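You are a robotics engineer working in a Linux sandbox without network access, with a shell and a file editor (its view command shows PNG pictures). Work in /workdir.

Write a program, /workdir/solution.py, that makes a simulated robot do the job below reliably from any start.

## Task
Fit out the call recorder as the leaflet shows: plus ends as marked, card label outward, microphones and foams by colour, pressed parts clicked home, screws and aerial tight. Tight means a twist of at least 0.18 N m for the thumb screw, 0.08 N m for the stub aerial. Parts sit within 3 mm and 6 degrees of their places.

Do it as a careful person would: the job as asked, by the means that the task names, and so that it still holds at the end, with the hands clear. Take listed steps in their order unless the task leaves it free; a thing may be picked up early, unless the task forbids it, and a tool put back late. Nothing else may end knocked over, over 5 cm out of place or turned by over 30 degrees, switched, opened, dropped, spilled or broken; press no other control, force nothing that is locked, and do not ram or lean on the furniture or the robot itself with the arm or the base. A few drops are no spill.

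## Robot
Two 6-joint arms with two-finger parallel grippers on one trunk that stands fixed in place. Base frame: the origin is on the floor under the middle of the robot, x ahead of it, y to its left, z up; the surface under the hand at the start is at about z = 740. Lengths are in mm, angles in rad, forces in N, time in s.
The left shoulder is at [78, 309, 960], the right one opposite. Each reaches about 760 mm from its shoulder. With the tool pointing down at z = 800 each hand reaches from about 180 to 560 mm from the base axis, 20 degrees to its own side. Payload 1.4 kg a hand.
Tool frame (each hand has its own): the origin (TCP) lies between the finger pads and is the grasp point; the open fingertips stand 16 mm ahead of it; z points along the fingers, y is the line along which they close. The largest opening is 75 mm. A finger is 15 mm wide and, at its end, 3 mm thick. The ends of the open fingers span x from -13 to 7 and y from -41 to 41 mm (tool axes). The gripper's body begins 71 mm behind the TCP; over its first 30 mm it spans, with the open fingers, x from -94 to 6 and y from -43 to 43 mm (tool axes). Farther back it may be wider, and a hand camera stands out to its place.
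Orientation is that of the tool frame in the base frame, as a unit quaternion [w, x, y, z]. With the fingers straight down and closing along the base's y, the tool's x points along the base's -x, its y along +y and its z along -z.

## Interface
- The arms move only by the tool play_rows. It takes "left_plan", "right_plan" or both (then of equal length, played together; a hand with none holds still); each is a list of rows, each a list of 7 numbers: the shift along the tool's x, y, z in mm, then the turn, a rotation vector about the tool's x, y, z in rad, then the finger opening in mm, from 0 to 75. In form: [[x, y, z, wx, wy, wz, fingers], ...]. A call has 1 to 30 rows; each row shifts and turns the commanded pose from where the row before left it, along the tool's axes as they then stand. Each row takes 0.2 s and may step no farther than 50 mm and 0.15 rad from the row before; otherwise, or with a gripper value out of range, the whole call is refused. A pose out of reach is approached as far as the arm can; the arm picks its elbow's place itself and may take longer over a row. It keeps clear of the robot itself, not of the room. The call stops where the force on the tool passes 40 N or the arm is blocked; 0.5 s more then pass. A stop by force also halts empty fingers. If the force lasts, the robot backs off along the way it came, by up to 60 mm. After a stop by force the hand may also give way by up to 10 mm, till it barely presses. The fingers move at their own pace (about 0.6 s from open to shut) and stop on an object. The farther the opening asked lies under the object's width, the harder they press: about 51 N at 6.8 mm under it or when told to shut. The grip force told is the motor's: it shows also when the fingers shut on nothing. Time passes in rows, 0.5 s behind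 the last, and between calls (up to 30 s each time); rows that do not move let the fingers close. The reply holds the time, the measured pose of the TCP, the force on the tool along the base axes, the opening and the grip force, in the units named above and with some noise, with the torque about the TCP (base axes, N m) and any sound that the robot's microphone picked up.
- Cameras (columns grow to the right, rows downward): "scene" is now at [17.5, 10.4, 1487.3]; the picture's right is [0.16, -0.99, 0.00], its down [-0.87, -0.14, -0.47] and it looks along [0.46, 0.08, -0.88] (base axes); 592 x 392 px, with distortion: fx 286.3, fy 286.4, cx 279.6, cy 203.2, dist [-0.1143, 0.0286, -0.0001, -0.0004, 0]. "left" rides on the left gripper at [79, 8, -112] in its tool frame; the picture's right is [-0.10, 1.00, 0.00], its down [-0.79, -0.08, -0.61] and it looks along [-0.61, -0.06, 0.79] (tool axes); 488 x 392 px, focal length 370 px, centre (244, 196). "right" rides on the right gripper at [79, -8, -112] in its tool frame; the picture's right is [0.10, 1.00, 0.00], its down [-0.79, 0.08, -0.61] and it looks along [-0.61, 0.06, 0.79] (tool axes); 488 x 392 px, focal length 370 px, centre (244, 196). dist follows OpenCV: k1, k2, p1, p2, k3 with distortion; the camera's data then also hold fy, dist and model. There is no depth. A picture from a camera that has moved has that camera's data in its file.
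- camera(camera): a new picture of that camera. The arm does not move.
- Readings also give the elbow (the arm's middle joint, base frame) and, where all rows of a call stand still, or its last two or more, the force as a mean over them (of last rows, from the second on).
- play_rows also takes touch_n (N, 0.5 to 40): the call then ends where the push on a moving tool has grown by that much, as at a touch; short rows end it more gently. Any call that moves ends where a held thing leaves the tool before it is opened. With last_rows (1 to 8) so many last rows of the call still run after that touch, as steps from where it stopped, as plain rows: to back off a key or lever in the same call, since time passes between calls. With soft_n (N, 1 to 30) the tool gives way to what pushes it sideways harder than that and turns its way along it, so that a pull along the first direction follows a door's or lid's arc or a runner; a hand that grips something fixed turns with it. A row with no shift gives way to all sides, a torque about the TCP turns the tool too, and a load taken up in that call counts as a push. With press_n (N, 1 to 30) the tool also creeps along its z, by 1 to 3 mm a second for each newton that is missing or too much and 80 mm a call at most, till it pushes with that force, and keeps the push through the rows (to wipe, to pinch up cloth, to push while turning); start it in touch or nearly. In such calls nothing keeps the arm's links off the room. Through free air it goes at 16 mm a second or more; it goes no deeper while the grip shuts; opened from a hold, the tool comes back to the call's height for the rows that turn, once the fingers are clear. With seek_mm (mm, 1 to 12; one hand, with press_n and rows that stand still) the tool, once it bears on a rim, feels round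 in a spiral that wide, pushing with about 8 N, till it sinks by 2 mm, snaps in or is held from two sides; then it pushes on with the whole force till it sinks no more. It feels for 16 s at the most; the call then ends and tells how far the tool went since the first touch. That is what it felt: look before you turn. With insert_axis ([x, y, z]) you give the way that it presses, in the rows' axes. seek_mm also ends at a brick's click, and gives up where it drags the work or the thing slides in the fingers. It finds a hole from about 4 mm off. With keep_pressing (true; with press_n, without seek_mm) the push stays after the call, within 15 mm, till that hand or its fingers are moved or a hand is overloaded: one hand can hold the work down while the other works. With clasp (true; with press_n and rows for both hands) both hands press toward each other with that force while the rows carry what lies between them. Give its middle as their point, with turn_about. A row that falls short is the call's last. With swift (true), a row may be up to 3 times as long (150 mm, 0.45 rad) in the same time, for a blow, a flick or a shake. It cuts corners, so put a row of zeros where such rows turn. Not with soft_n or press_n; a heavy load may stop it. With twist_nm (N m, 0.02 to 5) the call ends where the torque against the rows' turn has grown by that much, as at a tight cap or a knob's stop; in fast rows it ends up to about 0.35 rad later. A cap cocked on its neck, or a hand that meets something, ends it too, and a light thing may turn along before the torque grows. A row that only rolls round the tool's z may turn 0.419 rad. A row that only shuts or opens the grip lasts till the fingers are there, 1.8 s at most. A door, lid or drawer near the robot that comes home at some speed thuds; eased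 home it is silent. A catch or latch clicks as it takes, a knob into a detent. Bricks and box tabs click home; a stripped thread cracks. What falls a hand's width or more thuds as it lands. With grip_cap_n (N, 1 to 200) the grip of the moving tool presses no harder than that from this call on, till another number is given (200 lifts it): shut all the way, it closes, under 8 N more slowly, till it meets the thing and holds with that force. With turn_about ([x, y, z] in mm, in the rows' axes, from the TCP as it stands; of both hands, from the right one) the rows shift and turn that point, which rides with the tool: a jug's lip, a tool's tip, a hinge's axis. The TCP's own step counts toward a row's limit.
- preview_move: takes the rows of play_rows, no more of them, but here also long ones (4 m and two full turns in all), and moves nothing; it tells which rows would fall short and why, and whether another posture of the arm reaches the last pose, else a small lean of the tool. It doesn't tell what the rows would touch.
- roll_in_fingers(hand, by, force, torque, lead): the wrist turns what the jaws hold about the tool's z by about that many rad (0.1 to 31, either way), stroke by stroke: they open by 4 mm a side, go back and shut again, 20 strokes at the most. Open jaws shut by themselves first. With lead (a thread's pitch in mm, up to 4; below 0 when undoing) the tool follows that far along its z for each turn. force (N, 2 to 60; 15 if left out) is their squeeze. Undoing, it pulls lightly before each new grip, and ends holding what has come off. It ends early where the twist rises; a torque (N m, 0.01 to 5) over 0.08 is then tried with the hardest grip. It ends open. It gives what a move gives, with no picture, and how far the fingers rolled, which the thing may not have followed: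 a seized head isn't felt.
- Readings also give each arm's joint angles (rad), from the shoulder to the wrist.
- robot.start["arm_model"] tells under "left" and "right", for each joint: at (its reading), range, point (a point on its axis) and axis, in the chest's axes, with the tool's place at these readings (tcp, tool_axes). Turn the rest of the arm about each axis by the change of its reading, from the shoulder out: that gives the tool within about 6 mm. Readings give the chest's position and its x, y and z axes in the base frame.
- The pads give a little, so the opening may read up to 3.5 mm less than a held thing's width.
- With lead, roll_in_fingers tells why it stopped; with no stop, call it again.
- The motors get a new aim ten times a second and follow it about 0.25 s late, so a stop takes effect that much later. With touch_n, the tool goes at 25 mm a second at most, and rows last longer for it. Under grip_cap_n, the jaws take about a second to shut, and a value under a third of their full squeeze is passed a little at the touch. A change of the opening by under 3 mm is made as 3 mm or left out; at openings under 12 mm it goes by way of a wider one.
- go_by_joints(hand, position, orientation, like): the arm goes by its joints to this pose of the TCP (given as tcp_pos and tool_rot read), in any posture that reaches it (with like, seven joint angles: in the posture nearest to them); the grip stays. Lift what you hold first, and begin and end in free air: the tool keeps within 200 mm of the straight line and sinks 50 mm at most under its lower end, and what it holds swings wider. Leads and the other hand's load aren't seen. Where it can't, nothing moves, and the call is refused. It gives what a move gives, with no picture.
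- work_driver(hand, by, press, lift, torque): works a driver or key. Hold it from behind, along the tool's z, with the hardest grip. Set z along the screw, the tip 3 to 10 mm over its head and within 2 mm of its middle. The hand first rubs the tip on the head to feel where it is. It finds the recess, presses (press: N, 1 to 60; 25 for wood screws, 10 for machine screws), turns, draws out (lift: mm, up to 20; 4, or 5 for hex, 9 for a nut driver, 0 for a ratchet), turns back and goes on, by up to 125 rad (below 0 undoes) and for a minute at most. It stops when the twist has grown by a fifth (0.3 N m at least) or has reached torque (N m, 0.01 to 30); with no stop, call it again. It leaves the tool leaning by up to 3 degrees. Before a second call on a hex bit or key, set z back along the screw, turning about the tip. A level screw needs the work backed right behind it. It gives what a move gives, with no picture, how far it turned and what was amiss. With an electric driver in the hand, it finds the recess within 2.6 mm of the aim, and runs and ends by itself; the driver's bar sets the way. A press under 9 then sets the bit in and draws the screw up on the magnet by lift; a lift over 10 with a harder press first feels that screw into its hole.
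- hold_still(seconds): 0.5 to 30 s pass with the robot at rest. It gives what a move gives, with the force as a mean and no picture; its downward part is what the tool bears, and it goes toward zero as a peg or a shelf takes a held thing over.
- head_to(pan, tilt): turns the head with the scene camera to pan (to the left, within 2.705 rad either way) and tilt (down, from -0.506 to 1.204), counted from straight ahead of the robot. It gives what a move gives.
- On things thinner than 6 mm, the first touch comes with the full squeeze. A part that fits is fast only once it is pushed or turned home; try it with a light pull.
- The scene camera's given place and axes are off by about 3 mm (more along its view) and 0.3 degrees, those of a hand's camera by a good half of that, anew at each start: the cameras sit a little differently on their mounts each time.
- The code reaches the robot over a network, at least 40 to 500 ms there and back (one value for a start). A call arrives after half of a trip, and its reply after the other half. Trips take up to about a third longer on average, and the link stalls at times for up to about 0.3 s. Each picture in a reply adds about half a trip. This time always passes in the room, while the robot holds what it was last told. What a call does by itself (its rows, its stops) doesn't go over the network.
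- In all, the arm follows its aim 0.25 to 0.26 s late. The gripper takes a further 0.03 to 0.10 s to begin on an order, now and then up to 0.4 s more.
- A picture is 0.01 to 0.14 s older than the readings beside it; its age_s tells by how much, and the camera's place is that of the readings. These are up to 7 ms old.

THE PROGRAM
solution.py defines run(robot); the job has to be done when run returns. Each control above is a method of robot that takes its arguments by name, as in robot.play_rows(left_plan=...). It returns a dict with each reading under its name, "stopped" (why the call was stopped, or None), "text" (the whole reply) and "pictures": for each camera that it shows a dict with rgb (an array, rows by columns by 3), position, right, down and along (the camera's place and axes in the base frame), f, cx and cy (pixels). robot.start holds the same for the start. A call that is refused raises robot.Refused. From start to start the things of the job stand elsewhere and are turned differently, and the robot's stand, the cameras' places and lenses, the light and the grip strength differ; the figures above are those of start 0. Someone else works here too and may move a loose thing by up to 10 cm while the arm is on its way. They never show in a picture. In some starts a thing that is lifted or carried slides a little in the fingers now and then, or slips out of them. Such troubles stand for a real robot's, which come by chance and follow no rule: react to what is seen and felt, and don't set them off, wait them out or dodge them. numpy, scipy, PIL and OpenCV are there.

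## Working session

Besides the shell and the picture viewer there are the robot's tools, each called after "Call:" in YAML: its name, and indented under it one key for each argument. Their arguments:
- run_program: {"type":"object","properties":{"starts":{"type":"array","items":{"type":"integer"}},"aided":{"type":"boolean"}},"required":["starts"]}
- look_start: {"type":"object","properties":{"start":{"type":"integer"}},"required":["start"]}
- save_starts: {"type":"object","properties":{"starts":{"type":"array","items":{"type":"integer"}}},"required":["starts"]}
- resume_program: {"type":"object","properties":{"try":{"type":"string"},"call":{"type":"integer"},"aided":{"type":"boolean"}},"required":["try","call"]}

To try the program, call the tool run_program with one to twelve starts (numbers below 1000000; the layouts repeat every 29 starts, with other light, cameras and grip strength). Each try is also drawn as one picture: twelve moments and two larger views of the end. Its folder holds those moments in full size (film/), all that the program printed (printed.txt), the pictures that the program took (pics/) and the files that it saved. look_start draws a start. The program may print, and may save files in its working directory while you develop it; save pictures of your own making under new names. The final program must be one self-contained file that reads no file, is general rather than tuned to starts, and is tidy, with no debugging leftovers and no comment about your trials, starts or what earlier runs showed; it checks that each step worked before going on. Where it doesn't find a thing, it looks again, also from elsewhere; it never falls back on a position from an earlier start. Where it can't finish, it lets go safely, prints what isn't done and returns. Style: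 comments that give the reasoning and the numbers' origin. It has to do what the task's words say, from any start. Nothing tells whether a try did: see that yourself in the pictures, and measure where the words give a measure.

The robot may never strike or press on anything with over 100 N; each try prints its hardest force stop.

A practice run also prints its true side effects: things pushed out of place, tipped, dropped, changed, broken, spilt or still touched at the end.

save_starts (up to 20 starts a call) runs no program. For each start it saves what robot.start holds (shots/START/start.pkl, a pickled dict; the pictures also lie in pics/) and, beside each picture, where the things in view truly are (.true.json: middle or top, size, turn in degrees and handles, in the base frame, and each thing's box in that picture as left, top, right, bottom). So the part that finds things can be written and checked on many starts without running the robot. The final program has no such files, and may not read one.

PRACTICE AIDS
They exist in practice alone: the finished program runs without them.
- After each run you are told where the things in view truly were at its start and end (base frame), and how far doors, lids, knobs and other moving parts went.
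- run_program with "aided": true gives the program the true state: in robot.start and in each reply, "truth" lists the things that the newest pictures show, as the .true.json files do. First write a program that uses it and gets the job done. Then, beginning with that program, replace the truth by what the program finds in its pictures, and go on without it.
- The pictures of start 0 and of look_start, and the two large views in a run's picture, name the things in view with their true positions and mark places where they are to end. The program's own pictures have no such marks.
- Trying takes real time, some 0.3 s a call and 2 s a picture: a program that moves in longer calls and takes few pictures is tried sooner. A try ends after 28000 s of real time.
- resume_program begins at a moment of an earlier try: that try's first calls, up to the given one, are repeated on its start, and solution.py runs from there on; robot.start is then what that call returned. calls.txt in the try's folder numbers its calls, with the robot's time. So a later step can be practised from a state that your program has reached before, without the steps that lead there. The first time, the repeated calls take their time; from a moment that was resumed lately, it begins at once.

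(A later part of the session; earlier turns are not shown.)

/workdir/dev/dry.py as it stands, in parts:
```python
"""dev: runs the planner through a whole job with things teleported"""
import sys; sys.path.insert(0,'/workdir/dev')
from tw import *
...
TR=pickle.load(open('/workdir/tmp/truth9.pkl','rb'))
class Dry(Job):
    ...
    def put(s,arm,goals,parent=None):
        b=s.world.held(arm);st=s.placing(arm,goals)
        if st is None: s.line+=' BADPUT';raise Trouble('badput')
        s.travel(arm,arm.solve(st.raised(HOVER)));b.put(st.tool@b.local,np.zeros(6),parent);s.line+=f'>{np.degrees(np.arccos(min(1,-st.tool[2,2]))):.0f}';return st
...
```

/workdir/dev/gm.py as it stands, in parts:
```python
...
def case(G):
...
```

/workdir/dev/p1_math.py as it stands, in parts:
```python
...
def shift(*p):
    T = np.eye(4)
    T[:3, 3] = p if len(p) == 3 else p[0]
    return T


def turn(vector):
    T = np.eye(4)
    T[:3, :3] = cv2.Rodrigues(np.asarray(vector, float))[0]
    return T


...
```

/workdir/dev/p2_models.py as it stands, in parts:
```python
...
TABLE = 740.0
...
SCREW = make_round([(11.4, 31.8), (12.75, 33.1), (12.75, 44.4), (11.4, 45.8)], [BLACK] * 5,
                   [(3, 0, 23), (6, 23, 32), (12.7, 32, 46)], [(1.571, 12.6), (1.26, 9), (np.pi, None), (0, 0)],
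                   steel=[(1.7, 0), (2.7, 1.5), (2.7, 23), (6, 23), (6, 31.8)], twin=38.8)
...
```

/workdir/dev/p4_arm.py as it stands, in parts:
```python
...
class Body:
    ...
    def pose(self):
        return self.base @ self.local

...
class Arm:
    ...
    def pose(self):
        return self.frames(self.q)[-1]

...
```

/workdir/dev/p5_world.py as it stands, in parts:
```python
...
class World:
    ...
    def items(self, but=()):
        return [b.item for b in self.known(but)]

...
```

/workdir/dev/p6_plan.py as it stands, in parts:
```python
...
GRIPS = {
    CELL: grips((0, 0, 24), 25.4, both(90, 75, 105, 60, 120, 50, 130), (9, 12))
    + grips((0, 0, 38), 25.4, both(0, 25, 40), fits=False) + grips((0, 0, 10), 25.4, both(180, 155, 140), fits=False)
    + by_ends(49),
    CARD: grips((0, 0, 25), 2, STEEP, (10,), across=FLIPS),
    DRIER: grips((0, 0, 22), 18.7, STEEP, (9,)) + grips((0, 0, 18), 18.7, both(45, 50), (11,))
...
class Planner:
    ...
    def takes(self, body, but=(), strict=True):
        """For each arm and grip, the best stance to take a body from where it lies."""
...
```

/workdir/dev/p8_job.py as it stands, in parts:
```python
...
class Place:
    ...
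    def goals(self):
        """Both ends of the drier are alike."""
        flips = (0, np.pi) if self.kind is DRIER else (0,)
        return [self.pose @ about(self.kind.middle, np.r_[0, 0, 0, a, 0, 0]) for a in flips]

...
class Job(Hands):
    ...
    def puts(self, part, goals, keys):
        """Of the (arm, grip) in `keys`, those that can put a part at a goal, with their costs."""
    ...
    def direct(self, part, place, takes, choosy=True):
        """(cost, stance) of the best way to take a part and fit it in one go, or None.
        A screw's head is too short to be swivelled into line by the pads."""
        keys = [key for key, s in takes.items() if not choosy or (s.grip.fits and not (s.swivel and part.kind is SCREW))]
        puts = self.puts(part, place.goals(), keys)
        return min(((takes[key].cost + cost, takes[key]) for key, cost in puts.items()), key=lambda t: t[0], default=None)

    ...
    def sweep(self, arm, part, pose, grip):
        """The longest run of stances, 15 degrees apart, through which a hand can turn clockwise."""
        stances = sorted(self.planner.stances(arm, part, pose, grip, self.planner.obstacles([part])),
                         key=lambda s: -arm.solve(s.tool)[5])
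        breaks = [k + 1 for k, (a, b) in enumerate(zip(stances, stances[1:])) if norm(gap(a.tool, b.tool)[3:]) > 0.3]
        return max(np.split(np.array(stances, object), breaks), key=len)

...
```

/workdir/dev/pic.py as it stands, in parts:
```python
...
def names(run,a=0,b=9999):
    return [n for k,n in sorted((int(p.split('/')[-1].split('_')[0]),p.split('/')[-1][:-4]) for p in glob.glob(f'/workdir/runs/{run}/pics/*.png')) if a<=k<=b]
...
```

View /workdir/runs/036_start1011/film.png

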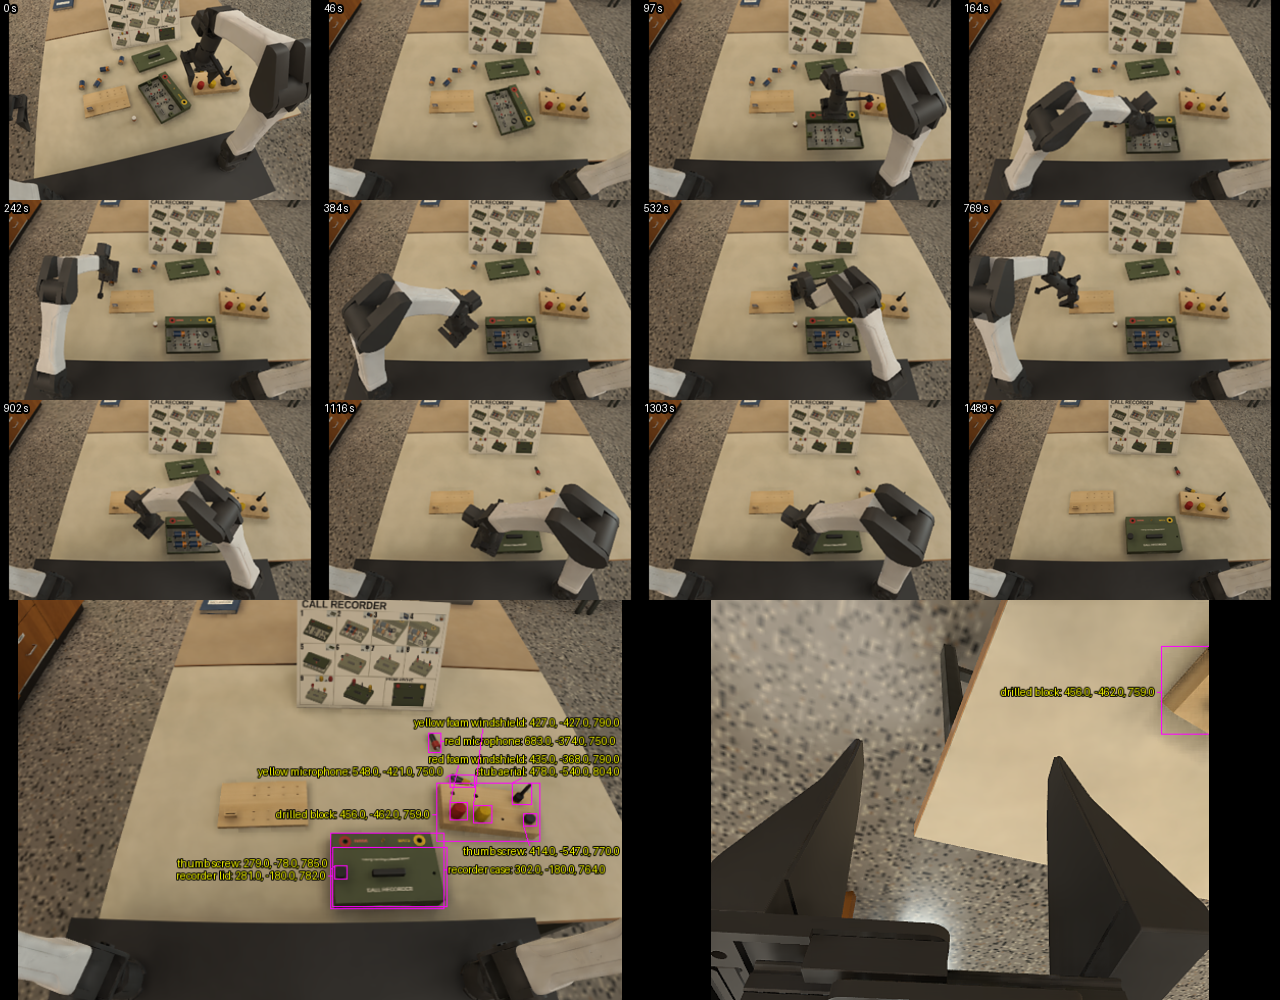

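```bash
cd /workdir && tail -12 dev/dry.py; cat > tmp/t19.py <<'EOF'
import sys; sys.path.insert(0,'/workdir/dev')
sys.argv=sys.argv[:1]
from dry import *
key=[k for k in TR if k%29==1011%29][0];P=TR[key]
h=Dry(1011,P);w=h.world;pl=h.planner
w.case.put(shift(302,-180,TABLE)@turn(np.radians(-89)*Z),np.zeros(6))
w.lid.put(h.places[6].pose,np.zeros(6),w.case)
for b in [*w.cells,w.card,w.drier]: b.known=False
print([(s.name,s.centre) for s in w.screws])
for s in w.screws:
    t=pl.takes(s);print(s.name,len(t),[(k[0].name,round(v.cost,1)) for k,v in sorted(t.items(),key=lambda t:t[1].cost)[:4]])
    for place in h.places[7:9]:
        p=h.puts(s,place.goals(),[(a,g) for a in w.arms for g in GRIPS[SCREW]]);print('  ',place.pose[:3,3],len(p),[(k[0].name,round(v,1),k[1].pose[2,2].round(2)) for k,v in sorted(p.items(),key=lambda t:t[1])[:4]],h.direct(s,place,t),[len(h.sweep(a,s,place.pose,g)) for a in w.arms for g in GRIPS[SCREW] if g.pose[2,2]<-.99])
EOF
python tmp/t19.py 2>&1 | tail
```

```text
        if place.torque:
            run=max((s.sweep(a,part,part.pose,g) for a in s.world.arms for g in GRIPS[part.kind] if g.pose[2,2]<-.99),key=len);s.line+=f'(turn{len(run)})'
        elif not [x for x in s.planner.takes(part).values() if x.tool[2,2]<-.95 and x.grip.fits]: s.line+='(NOUP)'
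        place.felt=True
    def drag(s,b):
        r=s.planner.rake(b);s.line+=f' DRAG:{b.name}{r and r[1][:2].round()}'
        if not r: raise Trouble('norake')
        b.put(shift(r[1]*.6)@b.pose,np.zeros(6))
    def persist(s,step,tries): return super().persist(step,min(tries,12))
if __name__=='__main__':
  for n in list(map(int,sys.argv[1:])) or TR:
    t=time.time();j=Dry(n,TR[n][1]);j.work();c=j.world.case.pose;print(j.line,'| case',c[:2,3].round(),round(np.degrees(yaw_of(c))),round(time.time()-t),'s',flush=True)
Traceback (most recent call last):
  File "/workdir/tmp/t19.py", line 5, in <module>
    h=Dry(1011,P);w=h.world;pl=h.planner
  File "/workdir/dev/dry.py", line 15, in __init__
    if b.name in poses: b.put(poses[b.name],np.zeros(6));b.sure=True
       ^^^^^^^^^^^^^^^
ValueError: The truth value of an array with more than one element is ambiguous. Use a.any() or a.all()
```

```bash
cd /workdir && sed -i 's/P=TR\[key\]/P=TR[key][1]/' tmp/t19.py && python tmp/t19.py 2>&1 | tail
```

```text
[('screw 1', array([ 422., -487.,  770.])), ('screw 2', array([ 414., -547.,  770.]))]
screw 1 14 [('right', np.float64(1.2)), ('right', np.float64(1.3)), ('right', np.float64(1.4)), ('right', np.float64(1.4))]
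   [279.22 -78.18 762.  ] 34 [('right', np.float64(1.2), np.float64(-1.0)), ('left', np.float64(1.3), np.float64(-1.0)), ('right', np.float64(1.4), np.float64(-0.97)), ('right', np.float64(1.4), np.float64(-1.0))] (np.float64(2.36341984518318), <p6_plan.Stance object at 0x7f8425619750>) [15, 15, 16, 16]
   [ 282.79 -282.55  762.  ] 24 [('right', np.float64(1.2), np.float64(-1.0)), ('right', np.float64(1.4), np.float64(-0.97)), ('right', np.float64(1.4), np.float64(-1.0)), ('right', np.float64(1.5), np.float64(-0.97))] (np.float64(2.36341984518318), <p6_plan.Stance object at 0x7f8425619750>) [0, 0, 16, 16]
screw 2 18 [('right', np.float64(1.2)), ('right', np.float64(1.3)), ('right', np.float64(1.5)), ('right', np.float64(1.5))]
   [279.22 -78.18 762.  ] 34 [('right', np.float64(1.2), np.float64(-1.0)), ('left', np.float64(1.3), np.float64(-1.0)), ('right', np.float64(1.4), np.float64(-0.97)), ('right', np.float64(1.4), np.float64(-1.0))] (np.float64(2.395680655693187), <p6_plan.Stance object at 0x7f8425619f50>) [15, 15, 16, 16]
   [ 282.79 -282.55  762.  ] 24 [('right', np.float64(1.2), np.float64(-1.0)), ('right', np.float64(1.4), np.float64(-0.97)), ('right', np.float64(1.4), np.float64(-1.0)), ('right', np.float64(1.5), np.float64(-0.97))] (np.float64(2.395680655693187), <p6_plan.Stance object at 0x7f8425619f50>) [0, 0, 16, 16]
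```

```bash
cd /workdir && python dev/pic.py 036_start1003 1235 1292; python -c "
import sys; sys.path.insert(0,'/workdir/dev')
from pic import *
print(names('036_start1003',1200,1400))"
```

```text
['1201_right', '1205_right', '1208_right', '1214_right', '1218_right', '1222_right', '1233_right', '1238_right', '1241_right', '1254_right', '1258_right', '1261_right', '1275_right', '1280_right', '1285_right', '1289_scene', '1291_scene', '1295_right', '1299_scene', '1301_scene', '1305_right', '1309_scene', '1311_scene', '1354_right', '1362_right']
```

View /workdir/tmp/a.png

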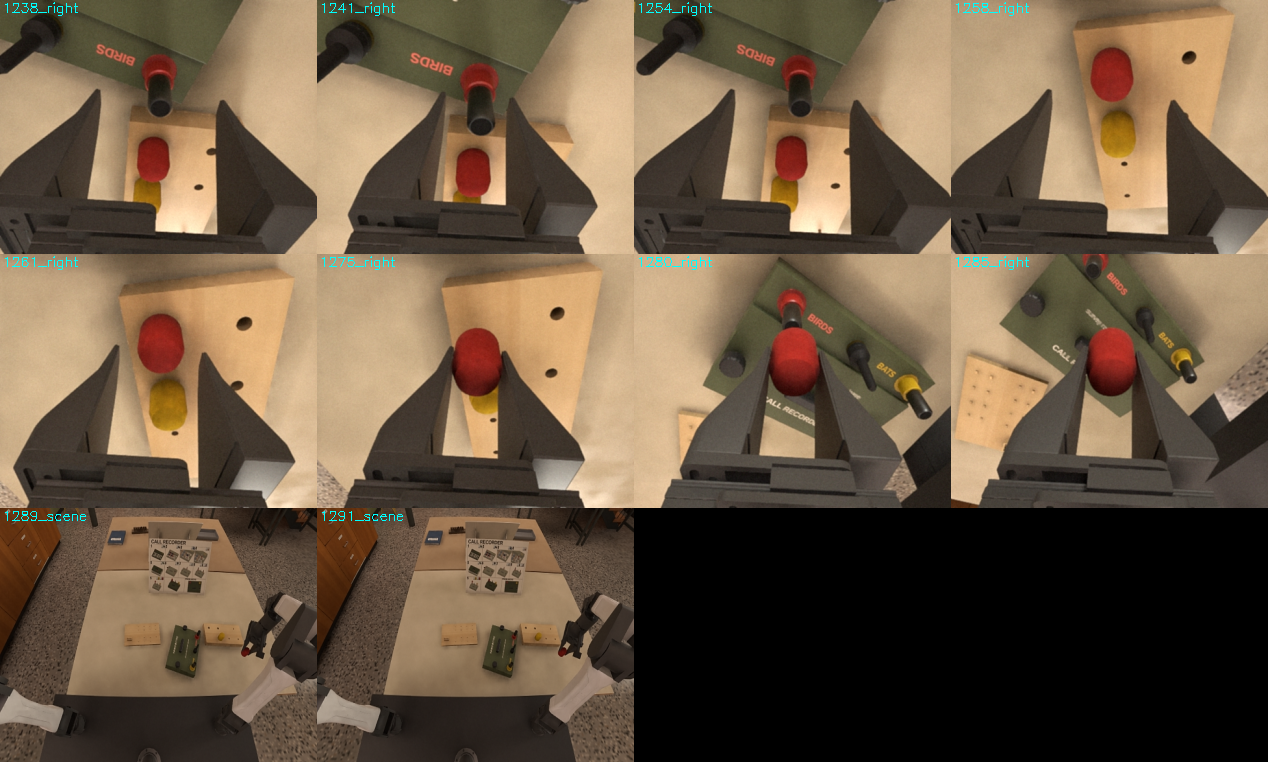

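```bash
cd /workdir && sed -n '/^def fit/,/^class Clues/p' dev/p3_vision.py; cat dev/rv.py | head -40
```

```text
def fit(view, moving, others, centre, cov):
    """Moves the first of the items `moving` about `centre` onto the picture's edges, given
    the covariance of that motion; the rest ride on it. Returns as settle()
    does, and the number of the outline's points; or None."""
    pose, back = moving[0][1], inv(view.pose)
    prior = np.linalg.inv(cov)

    def place(x):
        return back @ about(centre, x) @ pose

    def outline(x, margin=12):
        return Outline(view, [(mesh, about(centre, x) @ T) for mesh, T in moving] + others, 0, margin)

    first = outline(np.zeros(6))
    if first.count < 12:
        return None
    # First the outline is slid about as a whole, also turned a little round the line of sight.
    middle = apply(pose, first.points).mean(0)
    J = np.array([(view.project(apply(about(centre, d), middle)) - view.project(middle)) / 1e-4
                  for d in np.eye(6) * 1e-4]).T
    reach = int(np.clip(3 * np.sqrt(np.linalg.eigvalsh(J @ cov @ J.T)[-1]), 4, 72))
    gain = cov @ J.T @ np.linalg.inv(J @ cov @ J.T + np.eye(2) * 0.25)
    ray = np.r_[0, 0, 0, unit(middle - view.pose[:3, 3])]
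    roll = cov @ ray / np.sqrt(ray @ cov @ ray)
    roll -= gain @ J @ roll
    starts = []
    for k in (0, -1.3, 1.3) if abs(roll @ ray) * norm(first.uv.std(0)) > 2.5 else (0,):
        shape = outline(k * roll) if k else first
        if shape.count >= 12:
            starts += [(score * np.exp(-0.01 * (x @ prior @ x)), x) for score, d in shape.slide(reach, 2)
                       for x in [k * roll + gain @ d]]
    starts.sort(key=lambda s: -s[0])
    best = None
    for score, x in starts[:3]:
        if score < 0.75 * starts[0][0]:
            break
        for blurs, span in ((WIDE, 7), (WIDE[3:], 4), (NARROW, 3))[int(reach <= 8):]:
            shape = outline(x, span)
            if shape.count < 12:
                break
            shape.search(span)
            x, support, H = settle(shape, place, x, prior, blurs)
        else:
            if best is None or support > best[1]:
                best = x, support, H, shape.count
    return best


def misfit(rgb, paint, blur=0.06):
    """How badly a paint explains each pixel. Shade dims a paint; gloss, and
    blur by about the share `blur`, mix the colour of table or wood into it."""
    own, mat = PAINTS[paint], PAINTS[MAT]
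    pale = {MAT: (0.95, 0.13, 0), WOOD: (0.9, 0.17, 0), WHITE: (0.85, 0.15, 0.03)}
    share, spread, mixed = pale.get(paint, (0.78, 0.2, blur))
    ways = np.array([own * spread, mat * (mixed + 0.02), (PAINTS[WOOD] - mat) * mixed * 1.5])
    cov = ways.T @ ways + np.eye(3) * 3.5 ** 2
    d = (rgb - (share * own + mixed * mat)) @ np.linalg.cholesky(np.linalg.inv(cov)).astype(np.float32)
    return np.log1p(np.minimum(np.einsum("...i,...i", d, d), 50) / 3) + np.float32(np.log(np.linalg.det(cov) / 2e5) / 6)


class Clues:
"""dev: rebuild saved views"""
from hx import *
import glob
from sheet import sheet
def view_of(run,n):
    d=glob.glob('/workdir/runs/'+run+'*')[0]
    have=[int(os.path.basename(p)[:4]) for p in glob.glob(d+'/ov/*.pkl')];n=min(have,key=lambda k:abs(k-n))
    P=pickle.load(open(f'{d}/ov/{n:04d}.pkl','rb'))
    v=View(cv2.imdecode(P['raw'],1).astype(np.float32),P['f'],P['centre'],P['pose']);v.develop(P['gain'])
    if P['cam']!='head':
        k=int(P['cam']=='right');v.robot=[(m,inv(P['mounts'][k])@T) for m,T in hand_meshes(1-2*k,P['widths'][k])];P['tool']=P['pose']@inv(P['mounts'][k])
    return v,P
KIND=dict(case=CASE,lid=LID,board=BOARD,block=BLOCK,leaflet=LEAFLET,cell=CELL,aerial=AERIAL,screw=SCREW,card=CARD,drier=DRIER)
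def kind_of(name):
    a=name.split();return KIND.get(a[0]) or (FOAMS if a[1]=='foam' else MICROPHONES)[a[0]]
def show(v,items,crop=110,sc=3):
    im=cv2.resize((255*np.clip(v.rgb/230,0,1)**.8).astype(np.uint8),None,fx=sc,fy=sc,interpolation=cv2.INTER_CUBIC)
    o=Outline(v,items,0);o.search(3);ww=o.match(np.zeros(o.count),.8)[1]
    for uv,k in zip(o.uv,ww):
        u,w=np.rint((uv+.5)*sc-.5).astype(int);im[max(w,0):w+2,max(u,0):u+2]=(0,255,255) if k>.5 else (255,0,255)
    c=np.clip(o.uv.mean(0),crop/2,v.size-crop/2)*sc;a=(c-crop*sc/2).astype(int)
    return im[a[1]:a[1]+crop*sc,a[0]:a[0]+crop*sc].copy()
def tryfit(v,P,name,pose,spread,axes=None):
    k=kind_of(name);others=[(kind_of(n).mesh,T) for n,T in P['things'].items() if n!=name];c=apply(pose,k.middle)
    L=np.eye(6)
    if axes is not None: L[:3,:3]=L[3:,3:]=axes[:3,:3]
    r=fit(v,[(k.mesh,pose)],others,c,L@np.diag(np.square(spread))@L.T+np.diag([.2,.2,.2,1e-4,1e-4,1e-4]))
    if r is None: return None
    T=about(c,r[0])@pose
    return r[1],r[3],T,[(k.mesh,T)]+others,L.T@r[0]
```

```bash
cd /workdir && ls dev tmp | head -120 && wc -l dev/p*.py && cat dev/p5_world.py
```

```text
dev:
__pycache__
an.py
an2.py
ba.py
base0.py
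build.py
drv1.py
drv_full.py
drv_mic.py
drv_part.py
drv_x.py
dry.py
dv.py
ed.py
gm.py
gm2.py
head.txt
hx.py
lint.py
mc.py
meas.py
old_p3.py
old_p4.py
ov.py
p1_math.py
p2_models.py
p3_vision.py
p4_arm.py
p5_world.py
p6_plan.py
p7_hands.py
p8_job.py
pic.py
rv.py
sheet.py
tw.py

tmp:
a.png
a1.txt
an1.py
b.png
ba.pkl
ba.py
built.py
c1.py
c2.py
c3.py
c4.py
c5.py
c6.py
c7.py
cal1.py
cal2.pkl
cal2.py
cal3.pkl
cal3.py
cal4.pkl
cal4.py
cam.py
cam2.py
cam3.py
cam4.py
cam5.py
cam6.py
cam7.py
cam8.py
cams_024_start59.pkl
cams_025_start60.pkl
cams_025_start64.pkl
cams_025_start66.pkl
cams_025_start68.pkl
cams_029_start69.pkl
cams_029_start71.pkl
cams_029_start76.pkl
cams_029_start77.pkl
cams_029_start79.pkl
cams_029_start80.pkl
cams_029_start82.pkl
cams_029_start86.pkl
cams_032_start80.pkl
crop.py
d1.txt
d2.txt
dev_bak_036
e1.py
e2.py
e3.py
e4.py
e5.py
f.sh
f1.py
f2.py
f_left.png
f_right.png
final.py
final_036.py
fing.py
kin0.py
kin1.py
kin2.py
l0.txt
l1.txt
lean.py
m1.pkl
m1.py
m1.txt
m2.pkl
m2.py
m3.py
m4.py
maps.py
mc1.txt
mc2.txt
old6
ortho.py
resid.pkl
s1.png
s2.png
   169 dev/p1_math.py
   206 dev/p2_models.py
   363 dev/p3_vision.py
   446 dev/p4_arm.py
   396 dev/p5_world.py
   249 dev/p6_plan.py
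   375 dev/p7_hands.py
   659 dev/p8_job.py
    24 dev/pic.py
  2887 total
from p4_arm import *

# ------------------------------------------------------------------- world
HEAD_TILT = 1.03        # with it the head's camera sees the table from edge to edge
RESTING = np.array([1, 1, 0.02, 0.001, 0.001, 0.012])       # scatter of a thing on a level top, for each mm sideways
TUMBLE = np.array([0, 0, 3, 0.15, 0.15, 0.1])               # and what is added where it may be caught aslant


class World:
    """What the robot believes of the room, and how it looks at it."""

    def __init__(self, robot):
        self.robot, self.belief = robot, Belief()
        self.arms = [Arm(robot, self.belief, name) for name in ("left", "right")]
        self.head = Body(self.belief, "head")
        self.told_head = camera_pose(robot.start["pictures"]["scene"])
        self.head.put(self.told_head, np.repeat([3.5, 0.005], 3))
        self.table = self.spots = None      # two opposite corners, and points all over it
        self.gains = {}
        self.things = []
        # They are looked for in this order: large and plain things first.
        self.case, self.lid = self.add("case", CASE), self.add("lid", LID)
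        self.board, self.block = self.add("board", BOARD), self.add("block", BLOCK)
        self.leaflet = self.add("leaflet", LEAFLET)
        self.foams = {c: self.add(c + " foam", kind) for c, kind in FOAMS.items()}
        self.microphones = {c: self.add(c + " microphone", kind) for c, kind in MICROPHONES.items()}
        self.cells = [self.add(f"cell {k + 1}", CELL) for k in range(4)]
        self.aerial = self.add("aerial", AERIAL)
        self.screws = [self.add(f"screw {k + 1}", SCREW) for k in range(2)]
        self.card, self.drier = self.add("card", CARD), self.add("drier", DRIER)
        for arm in self.arms:
            self.measure_mount(arm, robot.start["pictures"][arm.name])

    def add(self, name, kind):
        """Lists a thing that is still to be found."""
        self.things.append(Body(self.belief, name, kind))
        return self.things[-1]

    def known(self, but=()):
        return [b for b in self.things if b.known and b not in but]

    def items(self, but=()):
        return [b.item for b in self.known(but)]

    def other(self, arm):
        return self.arms[arm is self.arms[0]]

    def held(self, arm):
        return next((b for b in self.things if b.parent is arm), None)

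    def inside(self, points):
        """How far points lie inside the table's edge."""
        return np.minimum(points[..., :2] - self.table[0], self.table[1] - points[..., :2]).min(-1)

    def ground(self, points, but=()):
        """The height of the top that lies under each point."""
        points = np.atleast_2d(points)
        z = np.full(len(points), TABLE)
        for b in self.known(but):
            for pose, half, _ in b.kind.solids if b.kind.big and b is not self.leaflet else ():
                if half[0] > 100 and half[1] > 15:
                    T = b.pose @ pose
                    over = (np.abs(apply(inv(T), points)[:, :2]) < half[:2]).all(1)
                    z[over] = np.maximum(z[over], T[2, 3] + half[2])
        return z

    # ---------------------------------------------------------- pictures
    def measure_mount(self, arm, picture):
        """Finds the camera's place on the hand from the fingers' outlines. It
        differs from the mean by about 1 mm, 2 mm along the view, and 2 mrad."""
        rgb = picture["rgb"].astype(np.float32)
        rgb *= PAINTS[MAT] / np.percentile(rgb.reshape(-1, 3), 70, axis=0).astype(np.float32)
        view = View(rgb, picture["f"], (picture["cx"] - 0.5, picture["cy"] - 0.5), MOUNT[arm.name])
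        items = hand_meshes(arm.side, arm.width)
        prior, x = np.diag(np.array([1, 1, 2.2, 0.0025, 0.0025, 0.0025]) ** -2.0), np.zeros(6)
        for reach, blur in ((12, 6), (8, 3), (6, 2), (4, 1.4), (3, 1), (3, 0.8)):
            view.pose, H, g = MOUNT[arm.name] @ nudge(x), prior.copy(), prior @ x
            for k in (0, 1):
                outline, local = Outline(view, items, k, most=300), inv(view.pose) @ items[k][1]
                outline.search(reach)
                now = outline.offsets(local)
                miss, weight = outline.match(now, blur)
                weight *= (np.linalg.norm(outline.step, axis=1) > 50) / (1 + blur ** 2)
                J = np.array([(outline.offsets(inv(nudge(d)) @ local) - now) / d.sum() for d in STEPS]).T
                H, g = H + J.T @ (J * weight[:, None]), g + J.T @ (weight * miss)
            x -= np.linalg.solve(H, g)
        arm.mount = MOUNT[arm.name] @ nudge(x)

    def look(self, carrier):
        """A new picture from an arm or the head, taken at rest."""
        if carrier is self.head:
            return self.view(carrier, self.robot.camera(camera="scene")["pictures"]["scene"])
        for _ in range(3):      # the joints creep on for about a second
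            before, picture = carrier.told, self.robot.camera(camera=carrier.name)["pictures"][carrier.name]
            carrier.take(self.robot.hold_still(seconds=0.5))
            log("still?", gap(before, carrier.told) * (1, 1, 1, 1e3, 1e3, 1e3))  # DEV
            if norm(gap(before, carrier.told)[:3]) < 0.5:
                break
        return self.view(carrier, picture)

    def view(self, carrier, picture):
        """Frees a picture of its distortion and colour cast, and notes where the robot is in it."""
        rgb, f = picture["rgb"].astype(np.float32), picture["f"]
        centre = np.array([picture["cx"], picture["cy"]]) - 0.5
        blind = np.zeros(rgb.shape[:2], np.uint8)
        if picture.get("dist") is not None:
            K = np.array([[f, 0, centre[0]], [0, picture["fy"], centre[1]], [0, 0, 1]])
            centre = centre + 30        # room for the corners, which the lens draws in
            maps = cv2.initUndistortRectifyMap(K, np.array(picture["dist"], float), None, np.array(
                [[f, 0, centre[0]], [0, f, centre[1]], [0, 0, 1]]), (rgb.shape[1] + 60, rgb.shape[0] + 60), cv2.CV_32FC1)
            rgb = np.maximum(cv2.remap(rgb, *maps, cv2.INTER_CUBIC, borderMode=cv2.BORDER_REPLICATE), 0)
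            blind = cv2.remap(blind, *maps, cv2.INTER_NEAREST, borderValue=1)
        if carrier is self.head:
            told = camera_pose(picture)
            self.head.local, self.told_head = self.head.local @ inv(self.told_head) @ told, told
        view = View(rgb, f, centre, None)
        view.carrier, view.blind = carrier, blind
        self.aim_view(view)
        for arm in self.arms:
            if arm is carrier:
                view.robot = [(mesh, inv(arm.mount) @ pose) for mesh, pose in hand_meshes(arm.side, arm.width)]
            else:
                balls = moved(inv(view.pose), arm.balls(arm.q, hand_balls(arm.width)))
                for ball in balls[balls[:, 2] > 40]:
                    u, v = np.clip(view.pixels(ball[:3]), -9999, 9999).astype(int)
                    cv2.circle(blind, (int(u), int(v)), int((1.25 * ball[3] + 8) * f / ball[2]) + 1, 1, -1)
        self.balance(view)
        return view

    def aim_view(self, view):
        view.pose = self.head.pose if view.carrier is self.head else view.carrier.pose @ view.carrier.mount

    def balance(self, view):
        """Scales the colours so that the bare table looks like MAT, and marks where the table is."""
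        h, w = view.blind.shape
        spots = view.at_height(np.stack(np.meshgrid(np.arange(w), np.arange(h)), -1), TABLE)[..., :2]
        if self.table is None:
            bare = (np.abs(spots - (500, 0)) < (230, 520)).all(-1)      # within the arms' reach there is table
        else:
            bare = view.table = self.inside(spots) > 12
        bare = bare & (view.blind == 0) & (Drawing(view, self.items()).owner == -1)
        if bare.sum() > 8000 or view.carrier not in self.gains:
            values = view.raw[bare if bare.sum() > 500 else view.blind == 0]
            level = values.sum(1)
            low, high = np.percentile(level, (40, 85))          # shadows and strays are left out
            self.gains[view.carrier] = PAINTS[MAT] / np.median(values[(level >= low) & (level <= high)], 0)
        view.develop(self.gains[view.carrier])
        if self.table is None:
            like = (misfit(cv2.blur(view.rgb, (3, 3)), MAT) < 0.8) & (view.blind == 0)
            like &= (np.abs(spots - (550, 0)) < (420, 720)).all(-1)
            like = cv2.morphologyEx(like.astype(np.uint8), cv2.MORPH_OPEN, np.ones((7, 7), np.uint8))
            _, labels, stats, _ = cv2.connectedComponentsWithStats(like)
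            self.table = np.percentile(spots[labels == 1 + stats[1:, 4].argmax()], (0.1, 99.9), axis=0)
            self.table[1, 0] = 970      # glare can whiten the far part, which is out of reach anyway
            spots = np.mgrid[150:850:50, -700:701:50, TABLE:TABLE + 1].reshape(3, -1).T
            self.spots = spots[self.inside(spots) > 10]
            self.spots[:, 2] += 15
            self.balance(view)

    # ----------------------------------------------------------- measuring
    def doubt(self, view, body):
        """How the filter's errors move a body against a camera, and the covariance
        of that motion with what one look may be off by: some tenths of a pixel
        in an outline mislead most along the line of sight."""
        centre = body.centre
        A = body.motion(centre) - view.carrier.motion(centre)
        ray = centre - view.pose[:3, 3]
        pixel_size = norm(ray) / view.f
        tilt = (0.35 if body.kind.big else 0.7) * pixel_size / body.kind.size
        noise = np.diag(np.repeat([0.3 * pixel_size, tilt], 3) ** 2)
        noise[:3, :3] += np.outer(ray, ray) * ((0.6 if body.kind.big else 0.7) * pixel_size / body.kind.size) ** 2
        return A, A @ self.belief.cov @ A.T + noise

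    def sight(self, view, body, moved_by=0.0, enough=0.42, guesses=()):
        """Measures a body in a view. If it may have slid, by `moved_by` mm, it may also have tilted, lie end for end
        or be at one of the poses `guesses`. Returns the share of its outline that was found, or 0 if that wasn't enough."""
        self.aim_view(view)
        group = [body] + [b for b in self.known() if b.rides(body)]
        others, cov, slid = self.items(group), self.belief.cov, self.freedom(body) * moved_by
        # Each account is a pose, its further scatter, and how much better it has to fit than the first.
        twins = []
        if moved_by and body.kind is SCREW and body.parent is None:
            twins = self.rests(view, body)
        elif moved_by and body.kind.twin is not None and (abs(body.pose[2, 2]) < 0.9 or body.kind.soft):
            twins = [body.pose @ body.kind.twin]
        accounts = [(body.pose, 0 * slid, 0.0)]
        if moved_by:
            accounts += [(T, slid, 0.06) for T in [*twins, *guesses, body.pose]]
            accounts += [(T, slid + TUMBLE, 0.1) for T in [body.pose, *guesses[:1]] if not body.kind.turns]
        if moved_by and body is self.case:
            accounts += [(body.pose @ shift(x * X), slid, 0.1) for x in (-25, 25)]       # its clips repeat along it
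        if body.kind.soft or body.kind in (BLOCK, BOARD) or (body is self.case and self.lid.parent is body):
            enough *= 0.7       # foam, wood and green on green have faint edges
        best = -np.inf, 0.0, cov, body.local, None
        for k, (pose, spread, handicap) in enumerate(accounts):
            self.belief.cov, body.local = cov.copy(), inv(body.base) @ pose
            self.belief.loosen(body.slot, spread)
            A, S = self.doubt(view, body)
            found = fit(view, [b.item for b in group], others, body.centre, S)
            if found and found[1] >= enough:
                x, support, H, count = found
                # Even a wrong outline finds some edges by chance; a long one that fits tells the more.
                merit = support - 0.004 * x @ np.linalg.solve(S, x)
                evidence = count * (merit - handicap - 0.7 * enough)
                if evidence > best[0]:
                    best = evidence, merit, self.belief.cov, body.local, (A, S, x, np.linalg.inv(np.linalg.inv(S) + H))
            if best[1] > (0.6 if body.kind.big else 0.68) and k >= len(twins):
                break
        _, merit, self.belief.cov, body.local, measured = best
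        if measured:
            self.belief.update(*measured)
            self.aim_view(view)
        return max(merit, 0.01) if measured else 0.0

    def realign(self, view, but):
        """A stretched arm can stray ten times as far as usual. Whether it has, the other things in its view tell."""
        shares = self.shares(view)
        self.belief.loosen(view.carrier.astray, 10 * STRAY)
        for body in sorted(self.known([self.leaflet, *but]), key=lambda b: -shares[b]):
            if shares[body] > (0.1 if body.kind.big else 0.5) and body.parent is not view.carrier:
                self.sight(view, body, enough=0.5)

    def rests(self, view, screw):
        """A screw's head looks much the same from all sides and its steel shaft hardly shows, so
        every way of resting is tried about the head. Returns the three that fit a view best."""
        head, others, found = apply(screw.pose, SCREW_HEAD), self.items([screw]), []
        uv, ground = view.project(head), self.ground(head, [screw])[0]
        for tilt, height in SCREW.rests[:3 if ground < TABLE + 25 else 4]:      # the last is in a hole
            for yaw in np.arange(16) * np.pi / 8 if 0 < tilt < 3 else [0]:
                T = turn(yaw * Z) @ turn(tilt * Y) @ shift(-SCREW_HEAD)
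                z = ground + height - apply(T, SCREW.middle)[2]
                outline = Outline(view, [(SCREW.mesh, shift(view.at_height(uv, z)) @ T)] + others, 0, 8)
                for score, d in outline.slide(12, 1) if outline.count >= 12 else ():
                    found.append((np.sqrt(outline.count) * (score - 0.2), shift(view.at_height(uv + d, z)) @ T))
        return [T for _, T in sorted(found, key=lambda f: -f[0])[:3]]

    def shares(self, view):
        """How much of each known thing a view should show, 0 to 1; nothing of small things far off."""
        self.aim_view(view)
        things, owner, out = self.known(), Drawing(view, self.items()).owner, {}
        for body in things:
            local = apply(inv(view.pose) @ body.pose, body.kind.dots[0])
            uv = view.pixels(local)
            own = [k for k, b in enumerate(things) if b is body or b.rides(body)]
            out[body] = np.mean(((uv > 2) & (uv < view.size - 3)).all(1) & (local[:, 2] < (700 if body.kind.big else 480))
                                & (local[:, 2] > 40) & np.isin(pixel(owner, uv), own) & (pixel(view.blind, uv) == 0))
        return out

    def review(self, view):
        """Measures all that a hand's view should show, and searches it for what is missing."""
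        shares = self.shares(view)
        for body in self.known([self.leaflet]):
            if shares[body] > (0.25 if body.kind.big else 0.55) and not (body.fitted and not body.kind.big):
                if self.sight(view, body, 3 if body.sure else 6):
                    body.sure = True
                elif shares[body] > (0.6 if body.kind.big else 0.7) and not (body.fitted or isinstance(body.parent, Arm)):
                    if not body.sure:
                        self.lose(body)
                    body.sure = False
        for body, rivals in self.search(view, [b for b in self.things if not b.known and not b.kind.big]).items():
            if self.shares(view)[body] > 0.55:
                guesses = rivals + ([body.perch.pose] if body.perch else [])
                body.known = body.sure = bool(self.sight(view, body, 3, guesses=guesses))
        local = apply(inv(view.pose), self.spots)
        uv, drawing = view.pixels(local), Drawing(view, self.items())
        seen = (((uv > 25) & (uv < view.size - 25)).all(1) & (local[:, 2] > 0) & (local[:, 2] < 480)
                & (pixel(drawing.near, uv) * (local[:, 2] - 25) < 1) & (pixel(view.blind, uv) == 0))
        for body in self.things:
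            body.unseen = (body.unseen | body.sure) & (~seen | body.known)

    def lose(self, body):
        """A thing isn't where it was thought to be; it may be anywhere."""
        log("lost", body.name)
        body.local, body.parent = body.pose, None
        body.known = body.sure = False

    def freedom(self, body):
        """How a body may shift and turn, in its parent's axes, for each mm that it slides."""
        if isinstance(body.parent, Arm):        # flat pads hold it in their plane, where it slides mostly downward
            x, _, z = np.maximum(np.abs(body.base[2, :3]), 0.4)
            return np.array([x, 0, z, 0, 0.005, 0] if body is self.card else [x, 0.05, z, 0.003, 0.03, 0.01])
        if body is self.leaflet:
            return np.array([2, 2, 0.5, 0.001, 0.004, 0.01])        # its stand isn't known exactly
        if body.kind.big:
            return RESTING * (1, 1, 1, 0.1, 0.1, 0.6)
        return np.array([1, 1, 0.15, 0.01, 0.01, 0.035])

    # ----------------------------------------------------------- searching
    def candidates(self, clues, body):
        """The likeliest ways for a body to rest in a view: [(score, mean, pose), ...]."""
        view, kind = clues.view, body.kind
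        maps = clues.maps(kind)
        radius = kind.size * view.f / max(view.pose[2, 3] - TABLE, 60) * 0.85
        heat = cv2.GaussianBlur(np.maximum(maps[0].max(0), 0), (0, 0), 0.3 * radius)
        v, u = np.nonzero((heat >= cv2.dilate(heat, np.ones((5, 5), np.uint8))) & (heat > 0.04))
        seeds = np.c_[u, v][np.argsort(-heat[v, u])]
        seeds = seeds[:5 if kind.big else 16]
        spread = square(9) * 0.65 * radius
        uv, seed = (seeds[:, None] + spread).reshape(-1, 2), np.repeat(np.arange(len(seeds)), len(spread))
        tops = [] if kind.big else self.ground(view.at_height(uv, TABLE + 25), [body]).round(1)
        levels = np.unique(np.r_[TABLE, tops])
        found = {}
        for r, (tilt, height) in enumerate(kind.rests if len(uv) else ()):
            centres = np.vstack([view.at_height(uv, z + height) for z in levels])
            z = centres[:, 2] - height
            fits = kind.big | (np.abs(self.ground(centres, [body]) - z) < 0.2)
            if height < kind.length / 2 - 1 and not tilt:
                fits &= z > TABLE + 25          # sunk into a hole, which only the block and the case have
            centres, owner = centres[fits], np.tile(seed, len(levels))[fits]
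            if body is self.leaflet:
                yaws = [0.0]                    # it faces the robot
            else:
                yaws = np.arange(0, 2 * np.pi / max(kind.turns, 1), np.pi / 8) if tilt or kind.turns else [0.0]
            for yaw in yaws if len(centres) else ():
                total = clues.weigh(kind, maps, turn(yaw * Z) @ turn(tilt * Y), centres, 2)[0]
                for s in np.unique(owner):
                    k = np.where(owner == s, total, -np.inf).argmax()
                    key = (s, r, len(yaws) > 1 and int(yaw / np.pi * 2 + 0.01))
                    if key not in found or total[k] > found[key][0]:
                        found[key] = total[k], centres[k], yaw, tilt
        out = []
        for _, centre, yaw, tilt in sorted(found.values(), key=lambda f: -f[0])[:8]:
            for step in (1, 0.6, 0.35, 0.2, 0.1):
                centres = centre + np.c_[square(5) * kind.size * 0.2 * step, np.zeros(25)]
                tries = [(clues.weigh(kind, maps, turn(a * Z) @ turn(tilt * Y), centres), a)
                         for a in (yaw + step * np.array([0, -0.25, 0.25]) if tilt or kind.turns else [yaw])]
                (total, mean, _), yaw = max(tries, key=lambda t: t[0][0].max())
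                centre = centres[total.argmax()]
            # Where it is a close call, a thing that can stand is taken to stand.
            pose = shift(centre) @ turn(yaw * Z) @ turn(tilt * Y) @ shift(-kind.middle)
            out.append((total.max() * (1 if tilt else 1.1), mean[total.argmax()], pose))
        return sorted(out, key=lambda c: -c[0])

    def search(self, view, bodies):
        """Looks for unknown bodies anywhere in a view. Parts resemble each other, so whichever explains
        most takes its place first. Returns those found, each with other ways in which it may rest there."""
        if not bodies:
            return {}
        self.aim_view(view)
        clues, found = Clues(view, self.items(), 1 if view.carrier is self.head else 4), {}
        queue = [[np.inf, None, b] for b in bodies]
        while queue:
            # Large things come first and in their order, as the others lie on and behind them.
            _, poses, body = queue[0] if queue[0][2].kind.big else max(queue, key=lambda e: e[0])
            if poses is None:
                scores, means, poses = zip(*(self.candidates(clues, body) or [(0, 0, None)]))
                for e in queue:
                    if e[2].kind is body.kind:
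                        e[:2] = scores[0], poses
                if means[0] < (0.5 if body.kind.big else 0.12):
                    queue = [e for e in queue if e[2].kind is not body.kind]
                continue
            queue = [[score, None, b] for score, _, b in queue if b is not body]
            self.anchor(view, body, poses[0])
            if body.kind.big:
                self.sight(view, body, enough=0.25)
            if body is self.lid:
                self.read_lid(view)
            clues.explain(self.items(), view.window(body.kind.mesh, body.pose, 6))
            found[body] = [T for T in poses if norm(apply(T, body.kind.middle) - body.centre) < body.kind.size
                           and T[:3, 2] @ body.pose[:3, 2] < 0.97][:4]
        return found

    def read_lid(self, view):
        """Only its lettering tells the lid's sides apart. The bold line is on its -y side."""
        ink = []
        for y in (-34, 34):
            strip = apply(inv(view.pose) @ self.lid.pose, np.c_[square(40) * (70, 16) + (0, y), np.full(1600, 23)])
            grey = pixel(view.rgb.sum(-1), view.pixels(strip))
            ink.append(np.maximum(grey - np.median(grey), 0).mean())
        log("ink", ink)  # DEV
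        if ink[1] > ink[0]:
            self.lid.local = self.lid.local @ turn(np.pi * Z)

    def tell_planks(self, view):
        """The board and the block look much alike, so each is also tried in the other's place."""
        pair, cov = (self.board, self.block), np.diag(np.square(10 * self.freedom(self.board)))

        def support(body, pose):
            found = fit(view, [(body.kind.mesh, pose)], self.items(pair), apply(pose, body.kind.middle), cov)
            return found[1] if found else 0

        poses = [b.pose for b in pair]
        if sum(map(support, pair, poses[::-1])) > sum(map(support, pair, poses)):
            for body, pose in zip(pair, poses[::-1]):
                self.anchor(view, body, pose)
                self.sight(view, body, 8, enough=0.25)

    def anchor(self, view, body, pose):
        """Puts a body where a view shows it; sideways it shares that camera's errors."""
        body.put(pose, np.zeros(6))
        A = view.carrier.motion(body.centre) * np.array([1, 1, 0, 0, 0, 1])[:, None]
        cov = self.belief.cov
        cov[body.slot] = A @ cov
        cov[:, body.slot] = cov @ A.T
        self.belief.loosen(body.slot, self.freedom(body) * (2 + 0.005 * norm(body.centre - view.pose[:3, 3])))
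```

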